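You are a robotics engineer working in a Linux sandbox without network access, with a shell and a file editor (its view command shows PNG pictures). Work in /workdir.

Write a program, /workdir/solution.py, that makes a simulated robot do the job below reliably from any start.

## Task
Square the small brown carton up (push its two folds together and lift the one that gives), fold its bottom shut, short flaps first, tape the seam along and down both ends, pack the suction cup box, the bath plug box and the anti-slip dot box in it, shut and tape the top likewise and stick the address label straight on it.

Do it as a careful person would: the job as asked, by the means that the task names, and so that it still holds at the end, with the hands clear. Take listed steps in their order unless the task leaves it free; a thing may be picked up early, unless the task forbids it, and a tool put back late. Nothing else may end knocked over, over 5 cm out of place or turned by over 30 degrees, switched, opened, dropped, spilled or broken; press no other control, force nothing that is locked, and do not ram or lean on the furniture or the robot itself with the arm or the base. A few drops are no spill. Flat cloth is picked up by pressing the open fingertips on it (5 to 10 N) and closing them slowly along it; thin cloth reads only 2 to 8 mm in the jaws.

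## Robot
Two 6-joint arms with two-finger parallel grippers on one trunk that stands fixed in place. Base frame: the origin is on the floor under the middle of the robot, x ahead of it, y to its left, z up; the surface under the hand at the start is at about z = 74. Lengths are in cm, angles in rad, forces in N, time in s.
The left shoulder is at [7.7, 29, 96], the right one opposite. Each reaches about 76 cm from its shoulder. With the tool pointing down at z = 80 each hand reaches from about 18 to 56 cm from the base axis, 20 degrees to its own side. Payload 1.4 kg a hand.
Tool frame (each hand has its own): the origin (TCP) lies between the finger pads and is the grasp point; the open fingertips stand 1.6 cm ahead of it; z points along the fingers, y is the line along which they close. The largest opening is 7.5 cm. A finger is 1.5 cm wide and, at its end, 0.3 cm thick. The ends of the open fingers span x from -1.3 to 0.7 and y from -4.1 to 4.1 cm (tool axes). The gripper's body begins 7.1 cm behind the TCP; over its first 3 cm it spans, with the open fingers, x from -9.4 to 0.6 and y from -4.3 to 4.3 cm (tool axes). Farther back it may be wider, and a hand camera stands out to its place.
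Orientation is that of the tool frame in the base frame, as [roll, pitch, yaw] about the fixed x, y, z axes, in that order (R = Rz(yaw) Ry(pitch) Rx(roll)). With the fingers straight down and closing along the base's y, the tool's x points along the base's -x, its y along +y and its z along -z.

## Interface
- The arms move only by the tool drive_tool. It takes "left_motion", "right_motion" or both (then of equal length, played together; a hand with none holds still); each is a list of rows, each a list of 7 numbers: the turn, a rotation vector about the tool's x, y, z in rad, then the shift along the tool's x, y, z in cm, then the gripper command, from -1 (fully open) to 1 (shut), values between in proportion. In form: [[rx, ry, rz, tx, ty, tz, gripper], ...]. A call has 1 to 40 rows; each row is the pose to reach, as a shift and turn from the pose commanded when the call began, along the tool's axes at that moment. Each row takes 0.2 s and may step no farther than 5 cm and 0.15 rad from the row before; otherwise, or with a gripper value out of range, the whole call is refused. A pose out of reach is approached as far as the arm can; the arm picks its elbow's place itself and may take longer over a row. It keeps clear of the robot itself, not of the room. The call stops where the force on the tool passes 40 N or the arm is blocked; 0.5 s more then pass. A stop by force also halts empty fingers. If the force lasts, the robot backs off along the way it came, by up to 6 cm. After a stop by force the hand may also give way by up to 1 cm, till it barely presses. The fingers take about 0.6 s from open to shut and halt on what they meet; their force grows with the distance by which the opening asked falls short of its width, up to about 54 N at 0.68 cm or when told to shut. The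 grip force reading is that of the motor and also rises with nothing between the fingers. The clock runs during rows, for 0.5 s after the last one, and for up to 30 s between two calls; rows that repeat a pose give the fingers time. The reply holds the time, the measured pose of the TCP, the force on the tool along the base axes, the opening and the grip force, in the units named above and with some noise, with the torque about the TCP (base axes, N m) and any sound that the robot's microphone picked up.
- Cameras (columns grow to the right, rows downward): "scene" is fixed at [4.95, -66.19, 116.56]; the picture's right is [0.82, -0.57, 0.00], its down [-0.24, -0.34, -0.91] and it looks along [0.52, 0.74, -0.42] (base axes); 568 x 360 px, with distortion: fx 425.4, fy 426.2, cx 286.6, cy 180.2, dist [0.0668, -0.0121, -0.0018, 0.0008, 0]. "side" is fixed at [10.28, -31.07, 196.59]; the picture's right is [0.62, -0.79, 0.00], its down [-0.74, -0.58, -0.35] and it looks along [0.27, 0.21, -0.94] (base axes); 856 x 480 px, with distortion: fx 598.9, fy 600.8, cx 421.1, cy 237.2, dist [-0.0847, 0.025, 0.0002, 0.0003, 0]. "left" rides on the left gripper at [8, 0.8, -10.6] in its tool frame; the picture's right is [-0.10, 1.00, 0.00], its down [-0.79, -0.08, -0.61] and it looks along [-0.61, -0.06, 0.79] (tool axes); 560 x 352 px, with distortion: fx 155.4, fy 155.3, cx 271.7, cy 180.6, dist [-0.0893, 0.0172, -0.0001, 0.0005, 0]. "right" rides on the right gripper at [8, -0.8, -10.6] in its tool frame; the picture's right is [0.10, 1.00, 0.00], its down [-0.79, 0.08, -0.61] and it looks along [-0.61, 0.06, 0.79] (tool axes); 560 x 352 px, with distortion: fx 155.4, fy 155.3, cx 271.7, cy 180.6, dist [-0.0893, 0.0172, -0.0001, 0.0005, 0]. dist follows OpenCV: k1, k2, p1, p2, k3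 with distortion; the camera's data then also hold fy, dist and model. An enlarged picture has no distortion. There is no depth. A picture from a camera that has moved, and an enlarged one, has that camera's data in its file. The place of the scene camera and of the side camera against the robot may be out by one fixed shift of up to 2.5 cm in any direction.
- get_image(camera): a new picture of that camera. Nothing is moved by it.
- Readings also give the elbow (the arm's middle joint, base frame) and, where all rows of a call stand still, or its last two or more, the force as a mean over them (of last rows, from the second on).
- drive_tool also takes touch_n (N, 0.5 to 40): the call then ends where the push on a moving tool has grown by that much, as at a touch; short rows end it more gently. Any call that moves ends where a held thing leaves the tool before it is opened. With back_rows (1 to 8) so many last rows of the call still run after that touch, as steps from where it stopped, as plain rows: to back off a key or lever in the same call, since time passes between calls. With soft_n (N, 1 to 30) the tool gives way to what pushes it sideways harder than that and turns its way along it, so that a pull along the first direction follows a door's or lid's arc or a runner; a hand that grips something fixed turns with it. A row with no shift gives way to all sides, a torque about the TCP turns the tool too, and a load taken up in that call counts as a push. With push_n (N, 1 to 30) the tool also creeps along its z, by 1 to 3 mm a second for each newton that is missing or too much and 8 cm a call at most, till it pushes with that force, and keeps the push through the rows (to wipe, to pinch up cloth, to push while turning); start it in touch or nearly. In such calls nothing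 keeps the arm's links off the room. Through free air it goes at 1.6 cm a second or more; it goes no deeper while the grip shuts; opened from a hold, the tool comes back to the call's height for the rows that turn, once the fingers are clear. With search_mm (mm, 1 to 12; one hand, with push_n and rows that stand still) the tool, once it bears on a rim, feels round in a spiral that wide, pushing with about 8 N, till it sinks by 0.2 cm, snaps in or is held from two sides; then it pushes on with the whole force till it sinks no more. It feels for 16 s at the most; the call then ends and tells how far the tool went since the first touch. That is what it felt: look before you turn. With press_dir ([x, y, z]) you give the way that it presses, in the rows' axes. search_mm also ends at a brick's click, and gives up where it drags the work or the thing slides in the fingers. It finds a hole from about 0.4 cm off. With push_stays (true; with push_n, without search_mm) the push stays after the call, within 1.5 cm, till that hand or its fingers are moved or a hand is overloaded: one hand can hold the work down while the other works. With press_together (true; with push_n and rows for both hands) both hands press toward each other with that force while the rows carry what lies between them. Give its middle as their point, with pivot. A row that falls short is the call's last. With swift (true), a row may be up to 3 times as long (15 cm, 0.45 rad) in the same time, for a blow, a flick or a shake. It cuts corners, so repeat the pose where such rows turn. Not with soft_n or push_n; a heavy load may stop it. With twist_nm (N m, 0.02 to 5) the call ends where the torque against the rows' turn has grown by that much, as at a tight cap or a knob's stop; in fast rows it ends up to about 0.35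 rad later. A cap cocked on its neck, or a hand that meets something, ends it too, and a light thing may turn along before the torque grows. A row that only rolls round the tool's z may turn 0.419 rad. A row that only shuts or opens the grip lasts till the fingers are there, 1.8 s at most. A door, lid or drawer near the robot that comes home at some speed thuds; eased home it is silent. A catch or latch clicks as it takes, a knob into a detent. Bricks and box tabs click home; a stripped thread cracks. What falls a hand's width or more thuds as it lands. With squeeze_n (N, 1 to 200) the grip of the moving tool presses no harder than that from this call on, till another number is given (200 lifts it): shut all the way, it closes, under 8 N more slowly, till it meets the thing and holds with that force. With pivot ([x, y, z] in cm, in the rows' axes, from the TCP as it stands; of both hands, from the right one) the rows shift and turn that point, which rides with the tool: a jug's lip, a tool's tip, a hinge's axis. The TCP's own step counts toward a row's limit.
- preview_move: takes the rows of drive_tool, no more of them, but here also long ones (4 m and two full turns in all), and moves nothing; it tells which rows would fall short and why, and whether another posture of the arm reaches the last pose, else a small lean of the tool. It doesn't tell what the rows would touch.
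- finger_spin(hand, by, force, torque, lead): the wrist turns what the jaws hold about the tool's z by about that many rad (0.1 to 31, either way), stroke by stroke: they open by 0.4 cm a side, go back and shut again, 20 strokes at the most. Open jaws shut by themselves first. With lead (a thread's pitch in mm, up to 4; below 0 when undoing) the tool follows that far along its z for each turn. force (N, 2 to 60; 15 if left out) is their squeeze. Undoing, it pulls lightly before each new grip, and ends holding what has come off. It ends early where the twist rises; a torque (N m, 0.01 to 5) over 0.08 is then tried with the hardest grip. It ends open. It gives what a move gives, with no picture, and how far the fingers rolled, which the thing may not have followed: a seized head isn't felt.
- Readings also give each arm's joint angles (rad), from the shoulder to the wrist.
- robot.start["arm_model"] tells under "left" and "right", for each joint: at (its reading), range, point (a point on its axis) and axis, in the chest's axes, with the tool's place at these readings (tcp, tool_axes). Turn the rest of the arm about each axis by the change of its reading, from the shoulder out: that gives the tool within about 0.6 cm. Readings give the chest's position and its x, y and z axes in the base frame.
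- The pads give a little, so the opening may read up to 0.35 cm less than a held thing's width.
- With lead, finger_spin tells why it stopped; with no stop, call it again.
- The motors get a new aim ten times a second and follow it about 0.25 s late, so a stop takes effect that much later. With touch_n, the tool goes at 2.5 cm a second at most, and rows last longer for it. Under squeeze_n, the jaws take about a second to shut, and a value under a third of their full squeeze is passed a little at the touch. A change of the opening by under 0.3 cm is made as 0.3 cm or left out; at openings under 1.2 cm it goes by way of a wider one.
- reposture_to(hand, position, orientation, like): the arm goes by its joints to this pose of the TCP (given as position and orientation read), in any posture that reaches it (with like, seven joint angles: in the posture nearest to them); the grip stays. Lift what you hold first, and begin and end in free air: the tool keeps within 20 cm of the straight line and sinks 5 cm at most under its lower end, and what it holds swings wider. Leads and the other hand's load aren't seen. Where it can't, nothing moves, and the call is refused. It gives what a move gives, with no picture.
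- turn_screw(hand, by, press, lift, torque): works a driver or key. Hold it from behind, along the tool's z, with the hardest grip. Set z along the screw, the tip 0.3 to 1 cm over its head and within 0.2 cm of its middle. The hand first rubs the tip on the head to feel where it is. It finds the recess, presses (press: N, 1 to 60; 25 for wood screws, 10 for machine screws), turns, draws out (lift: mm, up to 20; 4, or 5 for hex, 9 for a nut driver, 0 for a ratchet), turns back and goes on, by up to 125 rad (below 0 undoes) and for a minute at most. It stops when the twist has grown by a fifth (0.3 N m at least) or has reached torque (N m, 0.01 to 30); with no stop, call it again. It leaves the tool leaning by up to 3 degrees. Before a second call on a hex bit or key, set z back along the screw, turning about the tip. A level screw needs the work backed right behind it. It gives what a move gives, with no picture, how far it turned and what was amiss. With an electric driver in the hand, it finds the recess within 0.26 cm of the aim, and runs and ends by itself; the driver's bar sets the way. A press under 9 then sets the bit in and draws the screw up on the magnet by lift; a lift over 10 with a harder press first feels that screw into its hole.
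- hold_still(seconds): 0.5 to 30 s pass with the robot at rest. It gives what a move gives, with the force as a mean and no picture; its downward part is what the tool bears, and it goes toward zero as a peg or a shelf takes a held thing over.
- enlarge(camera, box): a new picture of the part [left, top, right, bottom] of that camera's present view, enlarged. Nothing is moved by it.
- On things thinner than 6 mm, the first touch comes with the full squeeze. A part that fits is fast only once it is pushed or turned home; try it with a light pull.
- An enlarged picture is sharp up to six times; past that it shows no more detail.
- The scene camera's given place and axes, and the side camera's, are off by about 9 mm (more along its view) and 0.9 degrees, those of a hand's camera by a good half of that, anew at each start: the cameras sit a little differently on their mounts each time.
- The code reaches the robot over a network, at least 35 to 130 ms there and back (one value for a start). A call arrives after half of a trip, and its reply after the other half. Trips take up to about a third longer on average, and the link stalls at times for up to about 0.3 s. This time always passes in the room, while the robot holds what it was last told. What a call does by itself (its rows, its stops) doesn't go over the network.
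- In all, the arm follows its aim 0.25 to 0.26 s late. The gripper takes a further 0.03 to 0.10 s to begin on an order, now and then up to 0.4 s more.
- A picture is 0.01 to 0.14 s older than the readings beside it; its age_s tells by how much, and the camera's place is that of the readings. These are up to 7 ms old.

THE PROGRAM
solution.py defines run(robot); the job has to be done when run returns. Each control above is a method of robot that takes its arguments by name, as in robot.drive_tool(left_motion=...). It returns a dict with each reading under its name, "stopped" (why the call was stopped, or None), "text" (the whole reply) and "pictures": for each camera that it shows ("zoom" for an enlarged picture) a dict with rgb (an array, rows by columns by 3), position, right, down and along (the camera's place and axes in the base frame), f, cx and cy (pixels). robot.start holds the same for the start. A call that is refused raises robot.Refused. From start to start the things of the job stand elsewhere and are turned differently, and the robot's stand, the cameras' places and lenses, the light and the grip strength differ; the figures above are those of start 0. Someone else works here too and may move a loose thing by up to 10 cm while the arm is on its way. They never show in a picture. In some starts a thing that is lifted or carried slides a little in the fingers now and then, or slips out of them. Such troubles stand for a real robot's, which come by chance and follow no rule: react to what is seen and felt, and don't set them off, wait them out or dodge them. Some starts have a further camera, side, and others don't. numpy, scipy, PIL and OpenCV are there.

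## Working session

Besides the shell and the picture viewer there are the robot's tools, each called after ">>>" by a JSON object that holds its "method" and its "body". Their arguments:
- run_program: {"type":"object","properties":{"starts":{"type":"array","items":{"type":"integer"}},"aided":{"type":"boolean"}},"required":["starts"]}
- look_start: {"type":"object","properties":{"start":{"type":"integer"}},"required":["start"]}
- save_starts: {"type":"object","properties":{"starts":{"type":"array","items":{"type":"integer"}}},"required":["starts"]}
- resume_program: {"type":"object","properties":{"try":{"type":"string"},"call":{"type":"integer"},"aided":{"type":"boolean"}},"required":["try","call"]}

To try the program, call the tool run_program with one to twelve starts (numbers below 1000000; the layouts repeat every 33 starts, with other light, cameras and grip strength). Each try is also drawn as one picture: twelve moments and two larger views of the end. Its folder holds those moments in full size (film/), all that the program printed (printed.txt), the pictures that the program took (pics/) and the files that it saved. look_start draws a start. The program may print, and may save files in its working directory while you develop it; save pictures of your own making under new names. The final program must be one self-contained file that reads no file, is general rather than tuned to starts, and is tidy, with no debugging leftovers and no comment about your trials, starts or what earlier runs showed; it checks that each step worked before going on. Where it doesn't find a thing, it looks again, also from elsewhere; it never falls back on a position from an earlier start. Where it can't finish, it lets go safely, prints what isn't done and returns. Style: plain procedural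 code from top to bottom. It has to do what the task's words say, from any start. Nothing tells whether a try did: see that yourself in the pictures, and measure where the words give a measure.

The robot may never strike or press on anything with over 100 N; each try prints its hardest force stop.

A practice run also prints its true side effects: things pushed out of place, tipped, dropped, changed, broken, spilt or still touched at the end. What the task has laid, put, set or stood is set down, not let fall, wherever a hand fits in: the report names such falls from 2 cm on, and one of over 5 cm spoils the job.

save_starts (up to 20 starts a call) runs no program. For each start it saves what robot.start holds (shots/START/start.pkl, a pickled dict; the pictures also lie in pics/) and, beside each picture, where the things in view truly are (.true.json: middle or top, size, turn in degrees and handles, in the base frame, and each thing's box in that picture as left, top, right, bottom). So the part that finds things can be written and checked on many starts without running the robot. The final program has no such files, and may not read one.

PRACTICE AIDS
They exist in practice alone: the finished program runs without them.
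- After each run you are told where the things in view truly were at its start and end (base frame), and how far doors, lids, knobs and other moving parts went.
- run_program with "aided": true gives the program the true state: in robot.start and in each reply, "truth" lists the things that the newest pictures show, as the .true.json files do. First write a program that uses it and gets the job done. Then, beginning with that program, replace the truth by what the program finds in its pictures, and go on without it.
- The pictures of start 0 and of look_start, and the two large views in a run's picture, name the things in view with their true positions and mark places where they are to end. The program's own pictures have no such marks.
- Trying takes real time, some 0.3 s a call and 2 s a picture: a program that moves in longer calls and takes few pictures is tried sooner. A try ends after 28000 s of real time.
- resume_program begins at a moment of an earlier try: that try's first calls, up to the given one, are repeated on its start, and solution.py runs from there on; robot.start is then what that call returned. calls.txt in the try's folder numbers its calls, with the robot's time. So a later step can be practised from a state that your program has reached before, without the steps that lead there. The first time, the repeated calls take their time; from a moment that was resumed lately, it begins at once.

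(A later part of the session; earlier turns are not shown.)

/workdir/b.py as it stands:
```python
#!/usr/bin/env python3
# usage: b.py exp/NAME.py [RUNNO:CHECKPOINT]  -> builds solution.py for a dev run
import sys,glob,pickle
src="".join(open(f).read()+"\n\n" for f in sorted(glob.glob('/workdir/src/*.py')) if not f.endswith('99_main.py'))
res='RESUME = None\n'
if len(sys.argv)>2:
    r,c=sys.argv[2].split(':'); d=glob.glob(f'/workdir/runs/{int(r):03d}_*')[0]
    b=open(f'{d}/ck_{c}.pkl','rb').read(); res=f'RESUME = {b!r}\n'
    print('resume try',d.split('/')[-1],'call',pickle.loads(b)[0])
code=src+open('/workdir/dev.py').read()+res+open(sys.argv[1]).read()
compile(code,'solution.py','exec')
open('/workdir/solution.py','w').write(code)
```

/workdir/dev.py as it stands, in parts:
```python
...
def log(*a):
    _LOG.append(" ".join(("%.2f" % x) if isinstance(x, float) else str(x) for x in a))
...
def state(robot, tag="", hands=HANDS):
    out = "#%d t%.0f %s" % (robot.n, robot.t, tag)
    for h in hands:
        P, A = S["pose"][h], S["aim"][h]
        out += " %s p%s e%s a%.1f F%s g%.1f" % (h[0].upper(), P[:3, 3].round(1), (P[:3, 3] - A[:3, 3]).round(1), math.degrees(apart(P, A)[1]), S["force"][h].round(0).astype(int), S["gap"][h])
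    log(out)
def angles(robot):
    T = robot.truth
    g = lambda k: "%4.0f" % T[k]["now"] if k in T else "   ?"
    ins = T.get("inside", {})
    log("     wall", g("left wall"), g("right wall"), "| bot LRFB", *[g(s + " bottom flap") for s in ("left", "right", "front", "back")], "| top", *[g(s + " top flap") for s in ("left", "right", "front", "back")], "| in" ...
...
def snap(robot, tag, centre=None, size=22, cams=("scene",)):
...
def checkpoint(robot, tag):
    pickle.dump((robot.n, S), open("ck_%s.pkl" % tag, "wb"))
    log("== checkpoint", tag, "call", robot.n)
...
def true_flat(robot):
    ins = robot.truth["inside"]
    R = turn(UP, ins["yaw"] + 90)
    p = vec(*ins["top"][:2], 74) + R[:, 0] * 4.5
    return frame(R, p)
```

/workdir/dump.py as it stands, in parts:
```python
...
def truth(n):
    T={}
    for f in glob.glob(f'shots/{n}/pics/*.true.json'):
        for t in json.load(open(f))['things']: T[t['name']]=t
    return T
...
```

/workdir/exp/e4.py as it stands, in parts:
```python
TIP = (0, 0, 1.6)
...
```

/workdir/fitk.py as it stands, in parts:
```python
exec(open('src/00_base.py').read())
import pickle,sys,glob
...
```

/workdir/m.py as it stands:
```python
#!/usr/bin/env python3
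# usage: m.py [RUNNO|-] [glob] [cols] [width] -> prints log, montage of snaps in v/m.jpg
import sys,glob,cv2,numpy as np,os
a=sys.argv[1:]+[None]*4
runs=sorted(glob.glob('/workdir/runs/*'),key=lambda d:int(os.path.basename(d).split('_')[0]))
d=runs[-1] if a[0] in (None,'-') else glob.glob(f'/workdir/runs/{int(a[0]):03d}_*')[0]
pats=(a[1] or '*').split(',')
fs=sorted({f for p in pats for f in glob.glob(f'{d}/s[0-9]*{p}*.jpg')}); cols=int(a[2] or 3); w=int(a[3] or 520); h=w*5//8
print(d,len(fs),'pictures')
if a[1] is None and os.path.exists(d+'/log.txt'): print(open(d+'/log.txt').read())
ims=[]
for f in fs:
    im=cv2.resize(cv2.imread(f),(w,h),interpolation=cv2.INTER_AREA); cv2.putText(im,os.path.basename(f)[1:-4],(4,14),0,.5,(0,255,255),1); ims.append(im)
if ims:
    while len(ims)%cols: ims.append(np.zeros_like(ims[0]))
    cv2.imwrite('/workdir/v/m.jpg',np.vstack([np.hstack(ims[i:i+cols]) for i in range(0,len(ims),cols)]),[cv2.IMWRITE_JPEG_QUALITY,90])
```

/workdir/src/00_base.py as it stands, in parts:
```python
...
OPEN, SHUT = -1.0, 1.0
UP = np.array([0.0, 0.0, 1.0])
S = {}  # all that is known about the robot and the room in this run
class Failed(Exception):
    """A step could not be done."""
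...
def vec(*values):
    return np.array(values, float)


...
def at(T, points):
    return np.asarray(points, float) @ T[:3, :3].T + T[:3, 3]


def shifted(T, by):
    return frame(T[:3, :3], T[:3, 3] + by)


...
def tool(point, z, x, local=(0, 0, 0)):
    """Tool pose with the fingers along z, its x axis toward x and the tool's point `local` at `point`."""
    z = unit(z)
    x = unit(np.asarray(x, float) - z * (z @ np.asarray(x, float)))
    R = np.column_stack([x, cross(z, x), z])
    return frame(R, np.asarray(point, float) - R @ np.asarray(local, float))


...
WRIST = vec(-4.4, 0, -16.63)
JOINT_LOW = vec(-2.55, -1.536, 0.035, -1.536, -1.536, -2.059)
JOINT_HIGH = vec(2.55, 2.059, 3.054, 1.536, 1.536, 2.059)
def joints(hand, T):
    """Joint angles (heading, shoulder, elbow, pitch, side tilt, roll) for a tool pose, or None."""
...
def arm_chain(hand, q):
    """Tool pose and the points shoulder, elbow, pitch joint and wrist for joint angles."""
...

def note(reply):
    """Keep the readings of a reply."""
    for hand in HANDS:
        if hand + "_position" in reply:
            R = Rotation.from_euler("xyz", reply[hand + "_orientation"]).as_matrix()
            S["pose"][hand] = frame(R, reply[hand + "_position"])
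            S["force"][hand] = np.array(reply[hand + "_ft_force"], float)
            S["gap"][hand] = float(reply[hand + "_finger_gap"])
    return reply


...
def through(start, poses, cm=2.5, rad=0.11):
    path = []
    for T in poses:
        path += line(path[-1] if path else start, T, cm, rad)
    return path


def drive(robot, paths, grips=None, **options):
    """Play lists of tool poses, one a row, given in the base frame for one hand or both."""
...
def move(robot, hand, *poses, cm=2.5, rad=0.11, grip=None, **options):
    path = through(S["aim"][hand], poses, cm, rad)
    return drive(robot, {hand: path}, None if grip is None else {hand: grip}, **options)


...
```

```bash
cd /workdir; python3 - <<'E'
s=open('src/00_base.py').read()
s=s.replace('''def note(reply):''','''def bearing(hand, T, force, point=TIP, torque=(0, 0, 0)):
    """The pose to command so that the soft arm stands at T while its `point` pushes with `force` (N)."""
    q = joints(hand, T)
    if q is None:
        raise Failed("a pose is out of the %s arm's reach" % hand)
    load = np.zeros(6)
    for i in range(6):
        U = arm_chain(hand, q + 1e-4 * np.eye(6)[i])[0]
        spin = U[:3, :3] @ T[:3, :3].T
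        load[i] = (at(U, point) - at(T, point)) @ force / 1e-2 + vec(spin[2, 1], spin[0, 2], spin[1, 0]) @ torque / 1e-4
    return arm_chain(hand, np.clip(q + load / STIFFNESS, JOINT_LOW + 0.01, JOINT_HIGH - 0.01))[0]


def note(reply):''')
s=s.replace('''JOINT_LOW =''','''TIP = vec(0, 0, 1.6)
STIFFNESS = vec(76, 76, 80, 12.5, 10.3, 10)  # N m a rad
JOINT_LOW =''')
open('src/00_base.py','w').write(s)
E
cat > exp/e5.py <<'E'
def experiment(robot):
    F = true_flat(robot); S["F"] = F
    S["dev_centre"] = at(F, (0, -8, 5))
    def tp(p, lean):
        a = math.radians(lean)
        return F @ tool(p, (0, math.sin(a), -math.cos(a)), (-1, 0, 0), TIP)
    def both(L, R, cm=2.5, **kw):
        return drive(robot, {"left": through(S["aim"]["left"], L, cm), "right": through(S["aim"]["right"], R, cm)}, **kw)
    X = -6.8
    both([tp((X, 13, 8), 0)], [tp((X, -28, 8), 25)], grips={"left": SHUT, "right": SHUT})
    both([tp((X, 12.5, -0.8), 0)], [tp((X, -27.5, -0.6), 25)]); state(robot, "down")
    checkpoint(robot, "down")
    u = F[:3, 1]
    for f, z in [(3, 0), (8, 0), (8, 1), (12, 2), (16, 2), (20, 2), (24, 2), (28, 2), (32, 2)]:
        L = bearing("left", tp((X, 11, 0), 0), -u * f - UP * (2 + f * z / 37)); R = bearing("right", tp((X, -26, z), 25), u * f + UP * (f * z / 37 + (2 if z else -2)))
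        both([L], [R], cm=1); state(robot, "push%d" % f); T = robot.truth; log("    ", T["left wall"]["now"], T["left wall"]["centre"], T["right wall"]["centre"])
        if f == 12: snap(robot, "push", size=25); snap(robot, "r", at(F, (X, -26, 2)), 5); snap(robot, "l", cams=["left"])
        if robot.truth["left wall"]["now"] > 8: break
    snap(robot, "end", size=25)
    checkpoint(robot, "pushed")
E
./b.py exp/e5.py
```

```text
(no output)
```

>>> {"method": "run_program", "body": {"starts": [0], "aided": true}}

```text
start 0: the program ran to its end; ended at 18 s after 15 calls; force stops 0; side effects: order carton left bottom is still touched; order carton right bottom is still touched; picture: runs/008_start0/film.png
truly, at the start (base frame, cm): suction cup box middle [30.2, 14.2, 75.8], turned -61.0 degrees; small brown carton inside top [39.8, -7.0, 81.8], turned -87.0 degrees; bath plug box middle [47.3, 17.1, 75.5], turned 116.0 degrees; anti-slip dot box middle [32.8, 26.1, 75.3], turned 164.0 degrees; address label middle [60.8, 14.3, 81.5], turned -78.0 degrees; small brown carton left bottom flap middle [35.6, -3.7, 74.8], turned to 0.0 degrees (shut 90.0, open 0.0); small brown carton front bottom flap middle [35.4, -7.3, 74.2], turned to 0.0 degrees (shut 90.0, open 0.0); small brown carton back bottom flap middle [36.1, -22.2, 75.1], turned to 0.0 degrees (shut 90.0, open 0.0); small brown carton left wall middle [44.1, -3.3, 74.8], turned to 2.0 degrees (shut 90.0, open 0.0); small brown carton right bottom flap middle [36.6, -25.7, 74.4], turned to -0.0 degrees (shut 90.0, open 0.0); small brown carton back wall middle [44.9, -21.8, 75.1], turned to 178.0 degrees (shut 90.0, open 0.0); small brown carton right wall middle [45.1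, -25.3, 74.4], turned to 2.0 degrees (shut 90.0, open 0.0); small brown carton left top flap middle [52.6, -2.9, 74.8], turned to 0.0 degrees (shut 90.0, open 0.0); small brown carton front top flap middle [53.1, -6.4, 74.2], turned to 0.0 degrees (shut 90.0, open 0.0); small brown carton back top flap middle [53.8, -21.4, 75.1], turned to 0.0 degrees (shut 90.0, open 0.0); label feeder middle [64.1, 15.0, 77.7], turned -78.0 degrees
truly, at the end (base frame, cm): suction cup box middle [30.2, 14.2, 75.8], turned -61.0 degrees; small brown carton inside top [39.6, -6.9, 82.5], turned -86.0 degrees; bath plug box middle [47.3, 17.1, 75.5], turned 116.0 degrees; anti-slip dot box middle [32.8, 26.1, 75.3], turned 164.0 degrees; address label middle [60.8, 14.3, 81.5], turned -78.0 degrees; small brown carton left bottom flap middle [35.4, -4.1, 75.3], turned to 0.1 degrees (shut 90.0, open 0.0); small brown carton right bottom flap middle [36.8, -26.1, 76.2], turned to 0.1 degrees (shut 90.0, open 0.0); small brown carton left wall middle [43.8, -3.5, 75.3], turned to 2.0 degrees (shut 90.0, open 0.0); small brown carton front bottom flap middle [35.2, -7.7, 74.8], turned to -0.0 degrees (shut 90.0, open 0.0); small brown carton back bottom flap middle [36.2, -22.5, 76.6], turned to 0.0 degrees (shut 90.0, open 0.0); small brown carton back wall middle [45.1, -22.0, 76.6], turned to 178.0 degrees (shut 90.0, open 0.0); small brown carton left top flap middle [52.3, -3.0, 75.3], turned to 0.0 degrees (shut 90.0, open 0.0); small brown carton front top flap middle [52.9, -6.5, 74.8], turned to 0.0 degrees (shut 90.0, open 0.0); small brown carton back top flap middle [53.9, -21.4, 76.6], turned to 0.0 degrees (shut 90.0, open 0.0); blue tape gun middle [56.2, -48.0, 76.9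], turned 12.0 degrees; label feeder middle [64.1, 15.0, 77.7], turned -78.0 degrees
truly, parts that move: small brown carton left bottom flap turns from 90 (shut) to 0 (open) degrees: 0 at the start, 0 to 0.4 on the way, 0.1 at the end; small brown carton front bottom flap turns from 90 (shut) to 0 (open) degrees: 0 at the start, 0 to 0 on the way, -0 at the end; small brown carton back bottom flap turns from 90 (shut) to 0 (open) degrees: 0 at the start, 0 to 0 on the way, 0 at the end; small brown carton left wall turns from 90 (shut) to 0 (open) degrees: 2 at the start, 2 to 2 on the way, 2 at the end; small brown carton right bottom flap turns from 90 (shut) to 0 (open) degrees: -0 at the start, -0.1 to 0.3 on the way, 0.1 at the end; small brown carton back wall turns from 90 (shut) to 0 (open) degrees: 178 at the start, 178 to 178 on the way, 178 at the end; small brown carton right wall turns from 90 (shut) to 0 (open) degrees: 2 at the start, 2 to 2 on the way, 2 at the end; small brown carton left top flap turns from 90 (shut) to 0 (open) degrees: 0 at the start, 0 to 0 on the way, 0 at the end
```

```bash
cd /workdir; ./m.py; ./m.py - '*' 2 568
```

```text
/workdir/runs/008_start0 4 pictures
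#2 t5 down L p[37.2  5.4 75.5] e[0.4 0.1 0.7] a0.7 F[2 1 5] g0.0 R p[ 39.2 -35.6  75.5] e[ 0.2 -0.3  0.7] a0.9 F[-1 -1  4] g0.0
== checkpoint down call 2
#3 t7 push3 L p[36.9  4.1 75.6] e[-0.3  1.8  0.1] a2.9 F[-4  4  1] g0.0 R p[ 39.1 -33.9  75.6] e[ 0.6 -1.3  0.3] a2.4 F[ 3 -4  4] g0.0
     2.00 [44.0, -3.7, 74.8] [45.3, -25.7, 74.4]
#4 t8 push8 L p[36.8  3.9 75.6] e[-0.9  4.6 -0.8] a9.3 F[-3 10  0] g0.0 R p[ 39.  -33.8  75.6] e[ 1.2 -3.3 -0.3] a7.3 F[ 0 -8  2] g0.0
     2.00 [43.9, -3.7, 74.8] [45.3, -25.7, 74.4]
#5 t9 push8 L p[36.8  4.  75.6] e[-0.9  4.6 -0.7] a9.3 F[-1  9  4] g0.0 R p[ 39.  -33.7  76.2] e[ 1.  -3.7 -1.7] a8.6 F[ 0 -9 -1] g0.0
     2.00 [43.9, -3.7, 74.9] [45.3, -25.7, 74.8]
#6 t11 push12 L p[36.7  3.9 75.7] e[-1.3  6.9 -1.4] a14.4 F[-1 12  1] g0.0 R p[ 38.9 -33.5  77.3] e[ 1.3 -5.1 -2.2] a12.6 F[  0 -12  -1] g0.0
     2.00 [43.9, -3.7, 75.2] [45.2, -25.6, 75.7]
#10 t12 push16 L p[36.7  3.7 75.7] e[-1.6  9.  -2.4] a19.3 F[-2 18  1] g0.0 R p[ 39.  -33.4  77.5] e[ 1.8 -6.6 -2.8] a16.5 F[  2 -16   0] g0.0
     2.00 [43.9, -3.6, 75.2] [45.2, -25.6, 75.9]
#11 t14 push20 L p[36.6  3.6 75.7] e[-1.8 11.2 -3.6] a24.2 F[-2 21  2] g0.0 R p[ 39.  -33.3  77.7] e[ 2.2 -8.  -3.4] a20.4 F[  0 -19   0] g0.0
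     2.00 [43.9, -3.6, 75.2] [45.3, -25.6, 76.1]
#12 t15 push24 L p[36.6  3.5 75.8] e[-1.8 13.2 -4.9] a28.9 F[-2 24  0] g0.0 R p[ 39.  -33.2  77.8] e[ 2.6 -9.4 -4.2] a24.5 F[  1 -24   0] g0.0
     2.00 [43.9, -3.6, 75.2] [45.3, -25.6, 76.1]
#13 t16 push28 L p[36.5  3.4 75.8] e[-1.7 15.2 -6.3] a33.9 F[ 1 25  1] g0.0 R p[ 39.  -33.   77.8] e[  3.  -10.6  -5. ] a28.5 F[  0 -26  -1] g0.0
     2.00 [43.9, -3.6, 75.3] [45.3, -25.6, 76.1]
#14 t18 push32 L p[36.4  3.3 75.8] e[-1.5 17.1 -7.9] a38.8 F[ 1 28  0] g0.0 R p[ 39.  -32.9  77.9] e[  3.3 -11.8  -5.9] a32.5 F[  2 -30   0] g0.0
     2.00 [43.8, -3.5, 75.3] [45.3, -25.5, 76.2]
== checkpoint pushed call 15
real time 21 s, calls 15, sim 18 s

/workdir/runs/008_start0 4 pictures
```

View /workdir/v/m.jpg

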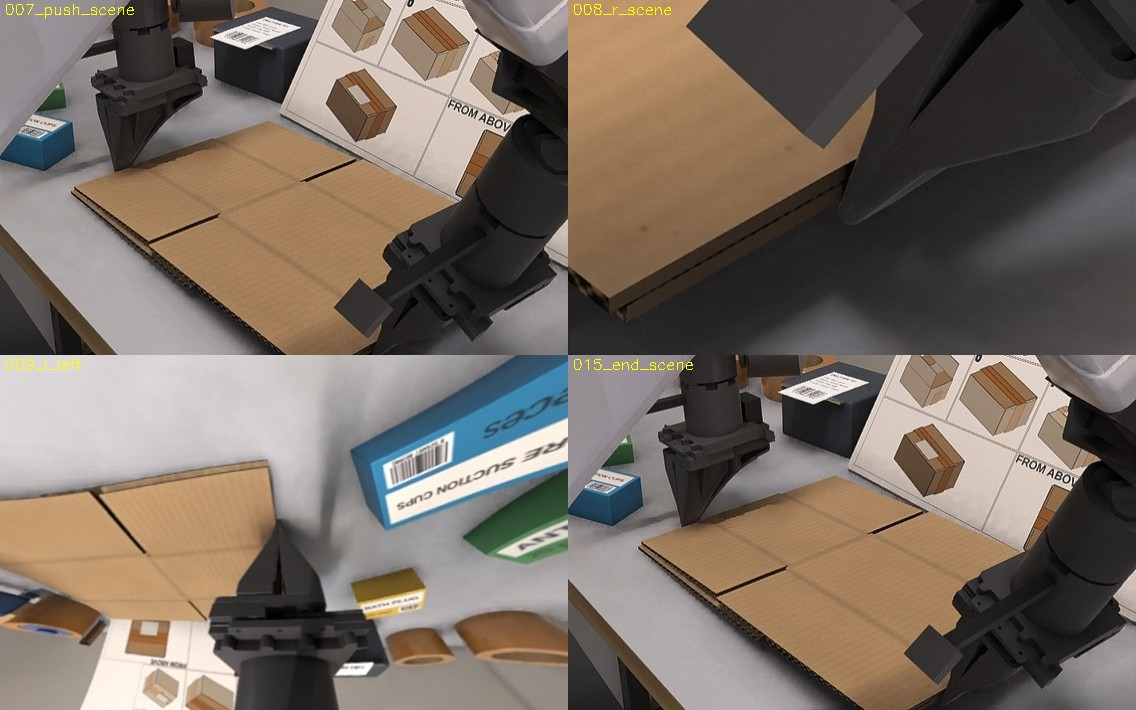

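```bash
cd /workdir; cat > exp/e6.py <<'E'
def experiment(robot):
    F = true_flat(robot); S["F"] = F
    S["dev_centre"] = at(F, (0, -8, 5))
    def tp(p, lean):
        a = math.radians(lean)
        return F @ tool(p, (0, math.sin(a), -math.cos(a)), (-1, 0, 0), TIP)
    def both(L, R, cm=2.5, **kw):
        return drive(robot, {"left": through(S["aim"]["left"], L, cm), "right": through(S["aim"]["right"], R, cm)}, **kw)
    X = -2
    LL, RL = -35, 0
    both([tp((X, 13, 8), LL)], [tp((X, -28, 8), RL)], grips={"left": SHUT, "right": SHUT})
    both([tp((X, 12.5, -0.8), LL)], [tp((X, -27.5, -0.6), RL)]); state(robot, "down")
    checkpoint(robot, "down")
    u = F[:3, 1]
    for f, z in [(3, 0), (8, 0), (8, 1), (12, 2), (16, 2), (20, 2), (24, 2), (28, 2)]:
        L = bearing("left", tp((X, 11.3, 0), LL), -u * f - UP * (3 + f * z / 37)); R = bearing("right", tp((X, -26.3, z), RL), u * f + UP * (f * z / 37 + (2 if z else -2)))
        both([L], [R], cm=1); state(robot, "push%d" % f); T = robot.truth; log("    ", T["left wall"]["now"], T["left wall"]["centre"], T["right wall"]["centre"])
        if f == 12: snap(robot, "l", at(F, (X, 11, 1)), 5); snap(robot, "r", cams=["right"])
        if robot.truth["left wall"]["now"] > 8: break
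    snap(robot, "end", size=25)
    checkpoint(robot, "pushed")
E
./b.py exp/e6.py
```

```text
(no output)
```

>>> {"method": "run_program", "body": {"starts": [0], "aided": true}}

```text
start 0: the program ran to its end; ended at 14 s after 12 calls; force stops 0; side effects: order carton is still touched; order carton left is still touched; order carton back is still touched; picture: runs/009_start0/film.png
truly, at the start (base frame, cm): suction cup box middle [30.2, 14.2, 75.8], turned -61.0 degrees; small brown carton inside top [39.8, -7.0, 81.8], turned -87.0 degrees; bath plug box middle [47.3, 17.1, 75.5], turned 116.0 degrees; anti-slip dot box middle [32.8, 26.1, 75.3], turned 164.0 degrees; address label middle [60.8, 14.3, 81.5], turned -78.0 degrees; small brown carton left bottom flap middle [35.6, -3.7, 74.8], turned to 0.0 degrees (shut 90.0, open 0.0); small brown carton front bottom flap middle [35.4, -7.3, 74.2], turned to 0.0 degrees (shut 90.0, open 0.0); small brown carton back bottom flap middle [36.1, -22.2, 75.1], turned to 0.0 degrees (shut 90.0, open 0.0); small brown carton left wall middle [44.1, -3.3, 74.8], turned to 2.0 degrees (shut 90.0, open 0.0); small brown carton right bottom flap middle [36.6, -25.7, 74.4], turned to -0.0 degrees (shut 90.0, open 0.0); small brown carton back wall middle [44.9, -21.8, 75.1], turned to 178.0 degrees (shut 90.0, open 0.0); small brown carton right wall middle [45.1, -25.3, 74.4], turned to 2.0 degrees (shut 90.0, open 0.0); small brown carton left top flap middle [52.6, -2.9, 74.8], turned to 0.0 degrees (shut 90.0, open 0.0); small brown carton front top flap middle [53.1, -6.4, 74.2], turned to 0.0 degrees (shut 90.0, open 0.0); small brown carton back top flap middle [53.8, -21.4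, 75.1], turned to 0.0 degrees (shut 90.0, open 0.0); label feeder middle [64.1, 15.0, 77.7], turned -78.0 degrees
truly, at the end (base frame, cm): suction cup box middle [30.2, 14.2, 75.8], turned -61.0 degrees; small brown carton inside top [39.8, -7.2, 81.9], turned -87.0 degrees; bath plug box middle [47.3, 17.1, 75.5], turned 116.0 degrees; anti-slip dot box middle [32.8, 26.1, 75.3], turned 164.0 degrees; address label middle [60.8, 14.3, 81.5], turned -78.0 degrees; small brown carton right wall middle [45.3, -25.3, 75.6], turned to 11.2 degrees (shut 90.0, open 0.0); small brown carton left wall middle [44.0, -3.2, 76.0], turned to 11.2 degrees (shut 90.0, open 0.0); small brown carton left bottom flap middle [35.5, -3.7, 76.0], turned to -0.0 degrees (shut 90.0, open 0.0); small brown carton right bottom flap middle [36.8, -25.8, 75.6], turned to -0.0 degrees (shut 90.0, open 0.0); small brown carton back wall middle [45.1, -21.6, 77.5], turned to 168.8 degrees (shut 90.0, open 0.0); small brown carton right top flap middle [53.8, -24.8, 75.6], turned to -0.0 degrees (shut 90.0, open 0.0); small brown carton back bottom flap middle [36.2, -22.1, 77.5], turned to -0.0 degrees (shut 90.0, open 0.0); small brown carton front bottom flap middle [35.3, -7.4, 74.2], turned to 0.0 degrees (shut 90.0, open 0.0); small brown carton left top flap middle [52.5, -2.7, 76.0], turned to -0.0 degrees (shut 90.0, open 0.0); small brown carton back top flap middle [53.9, -21.1, 77.5], turned to -0.0 degrees (shut 90.0, open 0.0); small brown carton front top flap middle [53.1, -6.4, 74.2], turned to 0.0 degrees (shut 90.0, open 0.0)
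truly, parts that move: small brown carton left bottom flap turns from 90 (shut) to 0 (open) degrees: 0 at the start, 0 to 0 on the way, -0 at the end; small brown carton front bottom flap turns from 90 (shut) to 0 (open) degrees: 0 at the start, 0 to 0 on the way, 0 at the end; small brown carton back bottom flap turns from 90 (shut) to 0 (open) degrees: 0 at the start, 0 to 0 on the way, -0 at the end; small brown carton left wall turns from 90 (shut) to 0 (open) degrees: 2 at the start, 2 to 11.2 on the way, 11.2 at the end; small brown carton right bottom flap turns from 90 (shut) to 0 (open) degrees: -0 at the start, -0 to -0 on the way, -0 at the end; small brown carton back wall turns from 90 (shut) to 0 (open) degrees: 178 at the start, 168.8 to 178 on the way, 168.8 at the end; small brown carton right wall turns from 90 (shut) to 0 (open) degrees: 2 at the start, 2 to 11.2 on the way, 11.2 at the end; small brown carton left top flap turns from 90 (shut) to 0 (open) degrees: 0 at the start, 0 to 0 on the way, -0 at the end
```

```bash
cd /workdir; ./m.py
```

```text
/workdir/runs/009_start0 3 pictures
#2 t5 down L p[42.   6.6 75. ] e[0.4 0.  0.5] a0.9 F[1 0 0] g0.0 R p[ 44.1 -34.5  75.7] e[ 0.3 -0.2  0.7] a0.8 F[-1  0  1] g0.0
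== checkpoint down call 2
#3 t6 push3 L p[41.2  5.2 75.1] e[-0.2  0.4  0.2] a0.3 F[-2  0  1] g0.0 R p[ 43.9 -33.2  75.5] e[ 0.6 -1.6  0.4] a2.9 F[ 2 -3  3] g0.0
     2.00 [44.0, -3.4, 74.8] [45.2, -25.4, 74.4]
#4 t8 push8 L p[41.2  5.  75.1] e[-0.2  2.2 -0.9] a4.5 F[-2  6  0] g0.0 R p[ 43.8 -33.   75.5] e[ 0.9 -3.9  0.3] a7.7 F[ 2 -8  2] g0.0
     2.00 [44.0, -3.5, 74.8] [45.2, -25.5, 74.4]
#5 t9 push8 L p[41.2  5.1 75.1] e[-0.2  2.1 -0.8] a4.3 F[-1  7  3] g0.0 R p[ 43.8 -33.   76.1] e[ 0.4 -3.8 -1. ] a7.3 F[ 2 -7 -2] g0.0
     2.00 [44.0, -3.4, 74.9] [45.1, -25.5, 74.8]
#6 t10 push12 L p[41.1  5.  75.2] e[-0.2  3.5 -1.6] a7.5 F[-1 12  4] g0.0 R p[ 43.7 -32.8  77.4] e[ 0.7 -5.6 -0.9] a11.1 F[  2 -11   0] g0.0
     2.00 [44.0, -3.4, 75.2] [45.1, -25.4, 75.9]
#9 t12 push16 L p[41.1  4.9 75.2] e[-0.1  4.8 -2.5] a10.7 F[ 0 14  2] g0.0 R p[ 43.8 -32.6  77.6] e[ 1.2 -7.3 -1. ] a15.0 F[  2 -17   1] g0.0
     2.00 [44.0, -3.4, 75.2] [45.2, -25.4, 76.1]
#10 t13 push20 L p[41.   4.9 75.2] e[ 0.1  6.2 -3.5] a14.0 F[-2 18  1] g0.0 R p[ 43.9 -32.4  77.8] e[ 1.7 -9.1 -1.2] a18.7 F[  3 -18  -1] g0.0
     2.00 [44.0, -3.4, 75.3] [45.3, -25.4, 76.2]
#11 t14 push24 L p[40.9  4.8 75.3] e[ 0.3  7.4 -4.4] a17.5 F[-3 22  0] g0.0 R p[ 43.9 -32.2  78. ] e[  2.2 -10.7  -1.6] a22.2 F[  2 -21   2] g0.0
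     11.20 [44.0, -3.2, 76.0] [45.3, -25.3, 75.6]
== checkpoint pushed call 12
real time 14 s, calls 12, sim 14 s
```

```bash
cd /workdir; cat > exp/e7.py <<'E'
def experiment(robot):
    F = S["F"]
    def tp(p, lean):
        a = math.radians(lean)
        return F @ tool(p, (0, math.sin(a), -math.cos(a)), (-1, 0, 0), TIP)
    def both(L, R, cm=2.5, **kw):
        return drive(robot, {"left": through(S["aim"]["left"], L, cm), "right": through(S["aim"]["right"], R, cm)}, **kw)
    X = -2
    u = F[:3, 1]
    def arc(a):
        return tp((X, -11.5 - 15 * math.cos(math.radians(a)), 15 * math.sin(math.radians(a)) - 1.5), 0 + a * 0.15)
    both([bearing("left", tp((X, 11.3, 0), -35), -u * 6 - UP * 3)], [bearing("right", arc(20), u * 6)], cm=1); state(robot, "a20"); angles(robot)
    both([bearing("left", tp((X, 11.5, 0), -52), -u * 2 - UP * 3)], [bearing("right", arc(a), u * 2) for a in (30, 40, 50)], cm=1); state(robot, "a50"); angles(robot)
    snap(robot, "a50", size=25)
    move(robot, "right", *[arc(a) for a in (60, 70, 80, 90)], cm=1); state(robot, "a90"); angles(robot)
    snap(robot, "a90", size=25)
    checkpoint(robot, "a90")
    for a in (80, 70, 55, 40):
        move(robot, "right", arc(a), cm=1); state(robot, "a%d" % a, ["right"]); angles(robot)
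    snap(robot, "back", size=25)
    move(robot, "right", *[arc(a) for a in (60, 70, 80, 90, 100, 110)], cm=1); state(robot, "a110"); angles(robot)
    snap(robot, "a110", size=25)
    checkpoint(robot, "a110")
    for a in (95, 80, 65):
        move(robot, "right", arc(a), cm=1); state(robot, "a%d" % a, ["right"]); angles(robot)
    robot.hold_still(seconds=15); angles(robot)
    snap(robot, "end", size=25)
    checkpoint(robot, "end")
E
./b.py exp/e7.py 9:pushed
```

```text
resume try 009_start0 call 12
```

>>> {"method": "resume_program", "body": {"try": "009_start0", "call": 12, "aided": true}}

```text
start 0: the program ran to its end; ended at 53 s after 17 calls; force stops 0; side effects: order carton is still touched; order carton right is still touched; order carton left is still touched; order plug is still touched; picture: runs/010_start0/film.png
truly, at the start (base frame, cm): suction cup box middle [30.2, 14.2, 75.8], turned -61.0 degrees; small brown carton inside top [39.8, -7.0, 81.8], turned -87.0 degrees; bath plug box middle [47.3, 17.1, 75.5], turned 116.0 degrees; anti-slip dot box middle [32.8, 26.1, 75.3], turned 164.0 degrees; address label middle [60.8, 14.3, 81.5], turned -78.0 degrees; small brown carton left bottom flap middle [35.6, -3.7, 74.8], turned to 0.0 degrees (shut 90.0, open 0.0); small brown carton front bottom flap middle [35.4, -7.3, 74.2], turned to 0.0 degrees (shut 90.0, open 0.0); small brown carton back bottom flap middle [36.1, -22.2, 75.1], turned to 0.0 degrees (shut 90.0, open 0.0); small brown carton left wall middle [44.1, -3.3, 74.8], turned to 2.0 degrees (shut 90.0, open 0.0); small brown carton right bottom flap middle [36.6, -25.7, 74.4], turned to -0.0 degrees (shut 90.0, open 0.0); small brown carton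 back wall middle [44.9, -21.8, 75.1], turned to 178.0 degrees (shut 90.0, open 0.0); small brown carton right wall middle [45.1, -25.3, 74.4], turned to 2.0 degrees (shut 90.0, open 0.0); small brown carton left top flap middle [52.6, -2.9, 74.8], turned to 0.0 degrees (shut 90.0, open 0.0); small brown carton front top flap middle [53.1, -6.4, 74.2], turned to 0.0 degrees (shut 90.0, open 0.0); small brown carton back top flap middle [53.8, -21.4, 75.1], turned to 0.0 degrees (shut 90.0, open 0.0); label feeder middle [64.1, 15.0, 77.7], turned -78.0 degrees
truly, at the end (base frame, cm): small brown carton middle [44.4, -6.0, 74.3], turned -87.0 degrees; suction cup box middle [30.2, 14.2, 75.8], turned -61.0 degrees; small brown carton inside top [39.9, -6.2, 81.9], turned -87.0 degrees; bath plug box middle [47.7, 17.8, 75.5], turned 118.0 degrees; anti-slip dot box middle [32.8, 26.1, 75.3], turned 164.0 degrees; address label middle [60.8, 14.3, 81.5], turned -78.0 degrees; small brown carton left wall middle [44.0, 1.3, 81.1], turned to 59.0 degrees (shut 90.0, open 0.0); small brown carton right wall middle [45.1, -21.0, 80.7], turned to 59.0 degrees (shut 90.0, open 0.0); small brown carton left bottom flap middle [35.5, 0.9, 81.1], turned to -0.0 degrees (shut 90.0, open 0.0); small brown carton right bottom flap middle [36.6, -21.4, 80.6], turned to -0.0 degrees (shut 90.0, open 0.0); small brown carton back wall middle [44.7, -13.8, 87.4], turned to 121.0 degrees (shut 90.0, open 0.0); small brown carton left top flap middle [52.5, 1.7, 81.1], turned to -0.0 degrees (shut 90.0, open 0.0); small brown carton back bottom flap middle [35.9, -14.2, 87.4], turned to 0.0 degrees (shut 90.0, open 0.0); small brown carton right top flap middle [53.6, -20.6, 80.7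], turned to -0.0 degrees (shut 90.0, open 0.0); small brown carton front bottom flap middle [35.5, -6.4, 74.3], turned to 0.1 degrees (shut 90.0, open 0.0); small brown carton back top flap middle [53.6, -13.4, 87.4], turned to -0.0 degrees (shut 90.0, open 0.0)
truly, parts that move: small brown carton left bottom flap turns from 90 (shut) to 0 (open) degrees: 0 at the start, 0 to 0 on the way, -0 at the end; small brown carton front bottom flap turns from 90 (shut) to 0 (open) degrees: 0 at the start, 0 to 0.1 on the way, 0.1 at the end; small brown carton back bottom flap turns from 90 (shut) to 0 (open) degrees: 0 at the start, 0 to 0 on the way, 0 at the end; small brown carton left wall turns from 90 (shut) to 0 (open) degrees: 2 at the start, 2 to 107 on the way, 59 at the end; small brown carton right bottom flap turns from 90 (shut) to 0 (open) degrees: -0 at the start, -0 to -0 on the way, -0 at the end; small brown carton back wall turns from 90 (shut) to 0 (open) degrees: 178 at the start, 73 to 178 on the way, 121 at the end; small brown carton right wall turns from 90 (shut) to 0 (open) degrees: 2 at the start, 2 to 107 on the way, 59 at the end; small brown carton left top flap turns from 90 (shut) to 0 (open) degrees: 0 at the start, 0 to 0 on the way, -0 at the end
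```

```bash
cd /workdir; ./m.py
```

```text
/workdir/runs/010_start0 5 pictures
#13 t16 a20 L p[41.   5.2 75.1] e[-0.3  1.6 -0.4] a3.5 F[0 6 1] g0.0 R p[ 43.7 -32.6  78.6] e[ 0.5 -3.1 -0.7] a7.2 F[-2 -6  0] g0.0
     wall   11   11 | bot LRFB   -0   -0    0   -0 | top   -0   -0    0   -0 | in [39.6, -6.9, 82.1] -87.00
#14 t19 a50 L p[41.7  6.2 74.7] e[0.5 0.3 0.6] a1.5 F[-2  3  4] g0.0 R p[ 43.8 -30.6  85. ] e[ 0.5 -3.4 -0.6] a6.6 F[ 1 -7  0] g0.0
     wall    6    6 | bot LRFB   -0   -0    0   -0 | top   -0   -0    0   -0 | in [39.8, -4.2, 84.1] -87.00
#16 t22 a90 L p[42.1  6.9 74.6] e[0.9 1.  0.6] a2.0 F[0 5 4] g0.0 R p[ 43. -20.  89.] e[ 0.1 -1.3 -0.1] a2.5 F[ 1 -2  1] g0.0
     wall   79   79 | bot LRFB   -0   -0    0    0 | top   -0   -0    0   -0 | in [40.1, -5.6, 81.9] -89.00
== checkpoint a90 call 17
#18 t23 a80 R p[ 43.3 -21.6  89. ] e[ 0.3 -0.3  0.1] a1.3 F[ 0 -1  0] g0.0
     wall   73   73 | bot LRFB   -0   -0    0    0 | top   -0   -0    ?   -0 | in [40.2, -5.8, 82.1] -88.00
#19 t25 a70 R p[ 43.3 -24.   88.4] e[ 0.1 -0.2  0.3] a0.5 F[ 0 -1 -1] g0.0
     wall   63   63 | bot LRFB   -0   -0    0    0 | top   -0   -0    ?   -0 | in [40.1, -5.7, 82.3] -88.00
#20 t26 a55 R p[ 43.5 -27.1  87. ] e[0.1 0.1 0.6] a0.5 F[ 1 -1  0] g0.0
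     wall   49   49 | bot LRFB   -0   -0    0    0 | top   -0   -0    ?   -0 | in [40.0, -5.7, 82.5] -88.00
#21 t28 a40 R p[ 43.6 -29.8  84.3] e[0.1 0.2 0.6] a0.7 F[0 0 0] g0.0
     wall   34   34 | bot LRFB   -0   -0    0    0 | top   -0   -0    ?   -0 | in [40.0, -6.1, 81.9] -88.00
#23 t33 a110 L p[41.8  6.4 74.6] e[0.6 0.5 0.6] a1.7 F[-1  2  2] g0.0 R p[ 42.9 -13.3  90.4] e[0.2 0.4 2.3] a2.5 F[0 0 6] g0.0
     wall  107  107 | bot LRFB   -0   -0    0    0 | top   -0   -0    0   -0 | in [39.9, -6.3, 82.1] -87.00
== checkpoint a110 call 24
#25 t34 a95 R p[ 43.1 -16.1  90.8] e[0.2 1.3 1.8] a4.1 F[0 2 8] g0.0
     wall   97   97 | bot LRFB   -0   -0    0    0 | top   -0   -0    ?   -0 | in [39.9, -6.3, 82.1] -87.00
#26 t36 a80 R p[ 43.3 -21.2  90.3] e[0.2 0.  1.4] a1.5 F[ 1 -1  4] g0.0
     wall   75   75 | bot LRFB   -0   -0    0    0 | top   -0   -0    ?   -0 | in [39.9, -6.2, 82.0] -87.00
#27 t37 a65 R p[ 43.5 -25.1  88.6] e[ 0.2 -0.2  1. ] a1.2 F[ 4 -2  1] g0.0
     wall   59   59 | bot LRFB   -0   -0    0    0 | top   -0   -0    ?   -0 | in [39.9, -6.2, 81.9] -87.00
     wall   59   59 | bot LRFB   -0   -0    0    0 | top   -0   -0    ?   -0 | in [39.9, -6.2, 81.9] -87.00
== checkpoint end call 29
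real time 53 s, calls 29, sim 53 s
```

View /workdir/v/m.jpg

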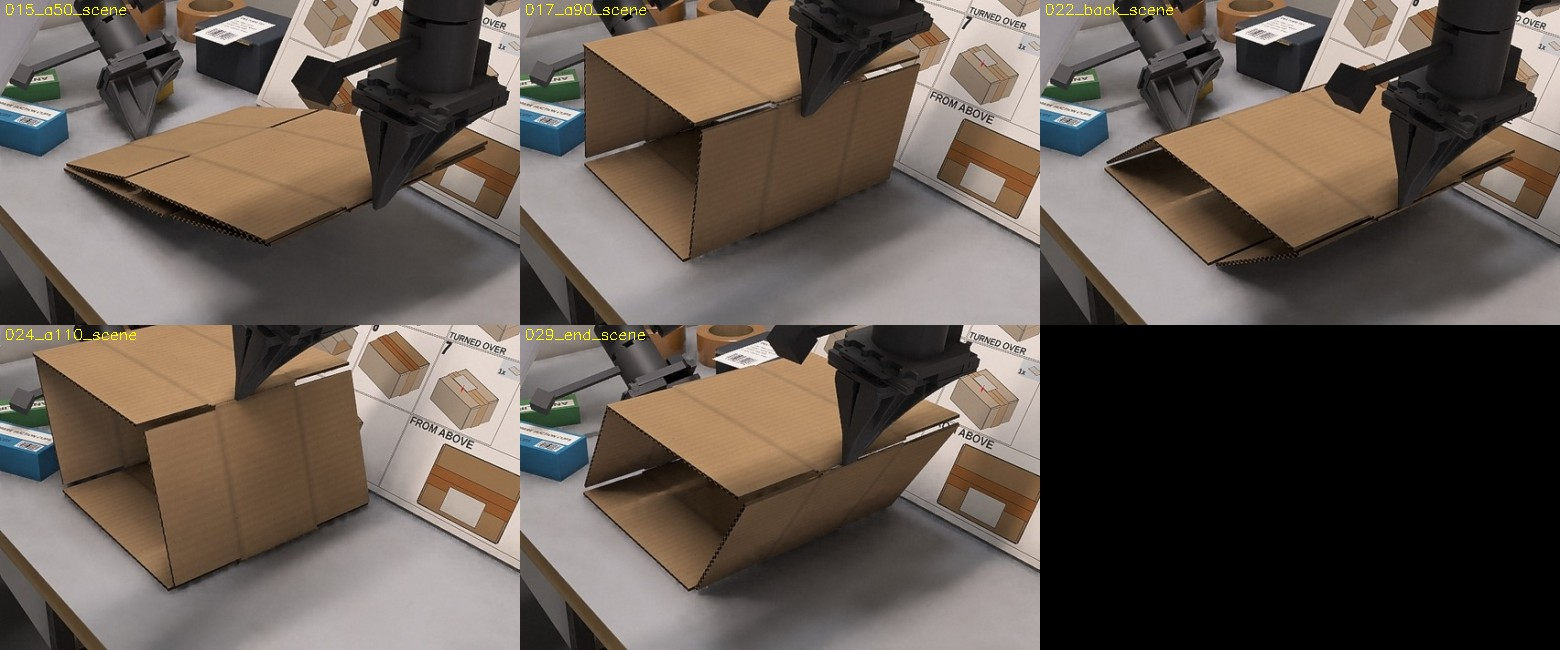

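```bash
cd /workdir; cat > exp/e8.py <<'E'
def experiment(robot):
    F = S["F"]
    def tp(p, lean):
        a = math.radians(lean)
        return F @ tool(p, (0, math.sin(a), -math.cos(a)), (-1, 0, 0), TIP)
    X = -2
    move(robot, "right", shifted(S["aim"]["right"], vec(0, 0, 7)), cm=1); state(robot, "up"); angles(robot)
    for k in range(3):
        robot.hold_still(seconds=4); angles(robot)
    snap(robot, "free", size=25)
    checkpoint(robot, "free")
    def arc(a, r=12):
        return tp((X, -11.8 - r * math.cos(math.radians(a)), r * math.sin(math.radians(a))), 10 + a * 0.35)
    w = robot.truth["left wall"]["now"]
    move(robot, "right", tp((X, -29, 20), 20), arc(w - 15, 15)); state(robot, "again"); angles(robot)
    move(robot, "right", *[arc(a) for a in np.arange(w - 10, 125, 10)], cm=1); state(robot, "over"); angles(robot)
    snap(robot, "over", size=25)
    for k in range(2):
        robot.hold_still(seconds=5); angles(robot)
    for a in (105, 90, 75, 60):
        move(robot, "right", arc(a), cm=1); state(robot, "a%d" % a, ["right"]); angles(robot)
    snap(robot, "end", size=25)
    checkpoint(robot, "end")
E
./b.py exp/e8.py 10:a110
```

```text
resume try 010_start0 call 24
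```

>>> {"method": "resume_program", "body": {"try": "010_start0", "call": 24, "aided": true}}

```text
start 0: the program ran to its end; ended at 71 s after 15 calls; force stops 0; side effects: none; picture: runs/011_start0/film.png
truly, at the start (base frame, cm): suction cup box middle [30.2, 14.2, 75.8], turned -61.0 degrees; small brown carton inside top [39.8, -7.0, 81.8], turned -87.0 degrees; bath plug box middle [47.3, 17.1, 75.5], turned 116.0 degrees; anti-slip dot box middle [32.8, 26.1, 75.3], turned 164.0 degrees; address label middle [60.8, 14.3, 81.5], turned -78.0 degrees; small brown carton left bottom flap middle [35.6, -3.7, 74.8], turned to 0.0 degrees (shut 90.0, open 0.0); small brown carton front bottom flap middle [35.4, -7.3, 74.2], turned to 0.0 degrees (shut 90.0, open 0.0); small brown carton back bottom flap middle [36.1, -22.2, 75.1], turned to 0.0 degrees (shut 90.0, open 0.0); small brown carton left wall middle [44.1, -3.3, 74.8], turned to 2.0 degrees (shut 90.0, open 0.0); small brown carton right bottom flap middle [36.6, -25.7, 74.4], turned to -0.0 degrees (shut 90.0, open 0.0); small brown carton back wall middle [44.9, -21.8, 75.1], turned to 178.0 degrees (shut 90.0, open 0.0); small brown carton right wall middle [45.1, -25.3, 74.4], turned to 2.0 degrees (shut 90.0, open 0.0); small brown carton left top flap middle [52.6, -2.9, 74.8], turned to 0.0 degrees (shut 90.0, open 0.0); small brown carton front top flap middle [53.1, -6.4, 74.2], turned to 0.0 degrees (shut 90.0, open 0.0); small brown carton back top flap middle [53.8, -21.4, 75.1], turned to 0.0 degrees (shut 90.0, open 0.0); label feeder middle [64.1, 15.0, 77.7], turned -78.0 degrees
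truly, at the end (base frame, cm): small brown carton middle [43.6, -7.5, 74.2], turned -91.0 degrees; suction cup box middle [30.2, 14.2, 75.8], turned -61.0 degrees; small brown carton inside top [39.2, -7.5, 81.8], turned -91.0 degrees; bath plug box middle [47.9, 18.0, 75.5], turned 117.0 degrees; anti-slip dot box middle [32.8, 26.1, 75.3], turned 164.0 degrees; address label middle [60.8, 14.3, 81.5], turned -78.0 degrees; small brown carton left wall middle [43.7, -1.6, 79.9], turned to 46.0 degrees (shut 90.0, open 0.0); small brown carton left bottom flap middle [35.2, -1.5, 79.9], turned to -0.0 degrees (shut 90.0, open 0.0); small brown carton left top flap middle [52.2, -1.7, 79.9], turned to -0.0 degrees (shut 90.0, open 0.0); small brown carton front bottom flap middle [34.7, -7.4, 74.2], turned to 0.5 degrees (shut 90.0, open 0.0); small brown carton front top flap middle [52.5, -7.7, 74.3], turned to 1.2 degrees (shut 90.0, open 0.0); small brown carton back wall middle [43.5, -18.0, 85.3], turned to 134.0 degrees (shut 90.0, open 0.0); small brown carton right wall middle [43.4, -23.9, 79.6], turned to 46.0 degrees (shut 90.0, open 0.0); small brown carton back bottom flap middle [34.6, -17.8, 85.3], turned to 0.0 degrees (shut 90.0, open 0.0); small brown carton back top flap middle [52.3, -18.1, 85.3], turned to 0.1 degrees (shut 90.0, open 0.0); small brown carton right bottom flap middle [34.9, -23.8, 79.6], turned to -0.0 degrees (shut 90.0, open 0.0)
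truly, parts that move: small brown carton left bottom flap turns from 90 (shut) to 0 (open) degrees: 0 at the start, 0 to 0 on the way, -0 at the end; small brown carton front bottom flap turns from 90 (shut) to 0 (open) degrees: 0 at the start, 0 to 0.5 on the way, 0.5 at the end; small brown carton back bottom flap turns from 90 (shut) to 0 (open) degrees: 0 at the start, 0 to 0 on the way, 0 at the end; small brown carton left wall turns from 90 (shut) to 0 (open) degrees: 2 at the start, 2 to 107 on the way, 46 at the end; small brown carton right bottom flap turns from 90 (shut) to 0 (open) degrees: -0 at the start, -0 to -0 on the way, -0 at the end; small brown carton back wall turns from 90 (shut) to 0 (open) degrees: 178 at the start, 73 to 178 on the way, 134 at the end; small brown carton right wall turns from 90 (shut) to 0 (open) degrees: 2 at the start, 2 to 107 on the way, 46 at the end; small brown carton left top flap turns from 90 (shut) to 0 (open) degrees: 0 at the start, 0 to 0 on the way, -0 at the end
```

```bash
cd /workdir; ./m.py
```

```text
/workdir/runs/011_start0 3 pictures
#25 t35 up L p[41.8  6.3 74.7] e[0.7 0.4 0.6] a1.7 F[0 1 0] g0.0 R p[ 42.7 -13.8  95.4] e[ 0.  -0.1  0.3] a0.5 F[-4  0 -1] g0.0
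     wall   70   70 | bot LRFB   -0   -0    0    0 | top   -0    ?    2    0 | in [39.4, -6.4, 82.0] -89.00
     wall   46   46 | bot LRFB   -0   -0    0    0 | top   -0    ?    1    0 | in [39.2, -7.5, 81.8] -91.00
     wall   46   46 | bot LRFB   -0   -0    0    0 | top   -0    ?    1    0 | in [39.2, -7.5, 81.8] -91.00
     wall   46   46 | bot LRFB   -0   -0    0    0 | top   -0    ?    1    0 | in [39.2, -7.5, 81.8] -91.00
== checkpoint free call 29
   #30 drive_tool right hand out of reach, approached as far as the arm can: row 10 (row 10: joint 4 at its end (1 is at the shoulder); short by 1.2 cm and 0.0 rad)
#30 t52 again L p[41.8  6.3 74.7] e[0.6 0.4 0.6] a1.7 F[0 1 1] g0.0 R p[ 43.8 -35.2  95.6] e[ 0.1 -3.2 12.4] a2.0 F[-3  1 -1] g0.0
     wall   46   46 | bot LRFB   -0   -0    0    ? | top   -0   -0    1    0 | in [39.2, -7.5, 81.8] -91.00
   #31 drive_tool right hand out of reach, approached as far as the arm can: row 10 (row 10: joint 4 at its end (1 is at the shoulder); short by 1.0 cm and 0.035 rad)
#31 t54 over L p[41.8  6.3 74.7] e[0.6 0.4 0.6] a1.7 F[0 1 1] g0.0 R p[ 43.5 -29.4  96.6] e[  0.8 -14.8  10.8] a22.4 F[2 0 0] g0.0
     wall   46   46 | bot LRFB   -0    ?    0    0 | top   -0   -0    1    0 | in [39.2, -7.5, 81.8] -91.00
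     wall   46   46 | bot LRFB   -0    ?    0    0 | top   -0   -0    1    0 | in [39.2, -7.5, 81.8] -91.00
     wall   46   46 | bot LRFB   -0    ?    0    0 | top   -0   -0    1    0 | in [39.2, -7.5, 81.8] -91.00
   #35 drive_tool right hand out of reach, approached as far as the arm can: row 2 (row 2: joint 4 at its end (1 is at the shoulder); short by 0.9 cm and 0.017 rad)
#35 t67 a105 R p[ 43.4 -29.6  97.1] e[  0.6 -12.9  10.4] a19.6 F[ 2 -1  0] g0.0
     wall   46   46 | bot LRFB   -0    ?    0    0 | top   -0   -0    1    0 | in [39.2, -7.5, 81.8] -91.00
   #36 drive_tool right hand out of reach, approached as far as the arm can: row 2 (row 2: joint 4 at its end (1 is at the shoulder); short by 0.9 cm and 0.017 rad)
#36 t68 a90 R p[ 43.4 -30.   97.2] e[  0.4 -10.3  10. ] a15.4 F[ 1 -1 -1] g0.0
     wall   46   46 | bot LRFB   -0    ?    0    0 | top   -0   -0    1    0 | in [39.2, -7.5, 81.8] -91.00
   #37 drive_tool right hand out of reach, approached as far as the arm can: row 3 (row 3: joint 4 at its end (1 is at the shoulder); short by 0.9 cm and 0.017 rad)
#37 t69 a75 R p[ 43.2 -31.3  97.2] e[ 0.  -8.6 10.3] a12.6 F[ 0  0 -1] g0.0
     wall   46   46 | bot LRFB   -0   -0    0    0 | top   -0    ?    1    0 | in [39.2, -7.5, 81.8] -91.00
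#38 t71 a60 R p[ 43.2 -34.2  97.2] e[-0.1 -8.7 11.4] a12.9 F[0 1 0] g0.0
     wall   46   46 | bot LRFB   -0   -0    0    0 | top   -0    ?    1    0 | in [39.2, -7.5, 81.8] -91.00
== checkpoint end call 39
real time 20 s, calls 39, sim 71 s
```

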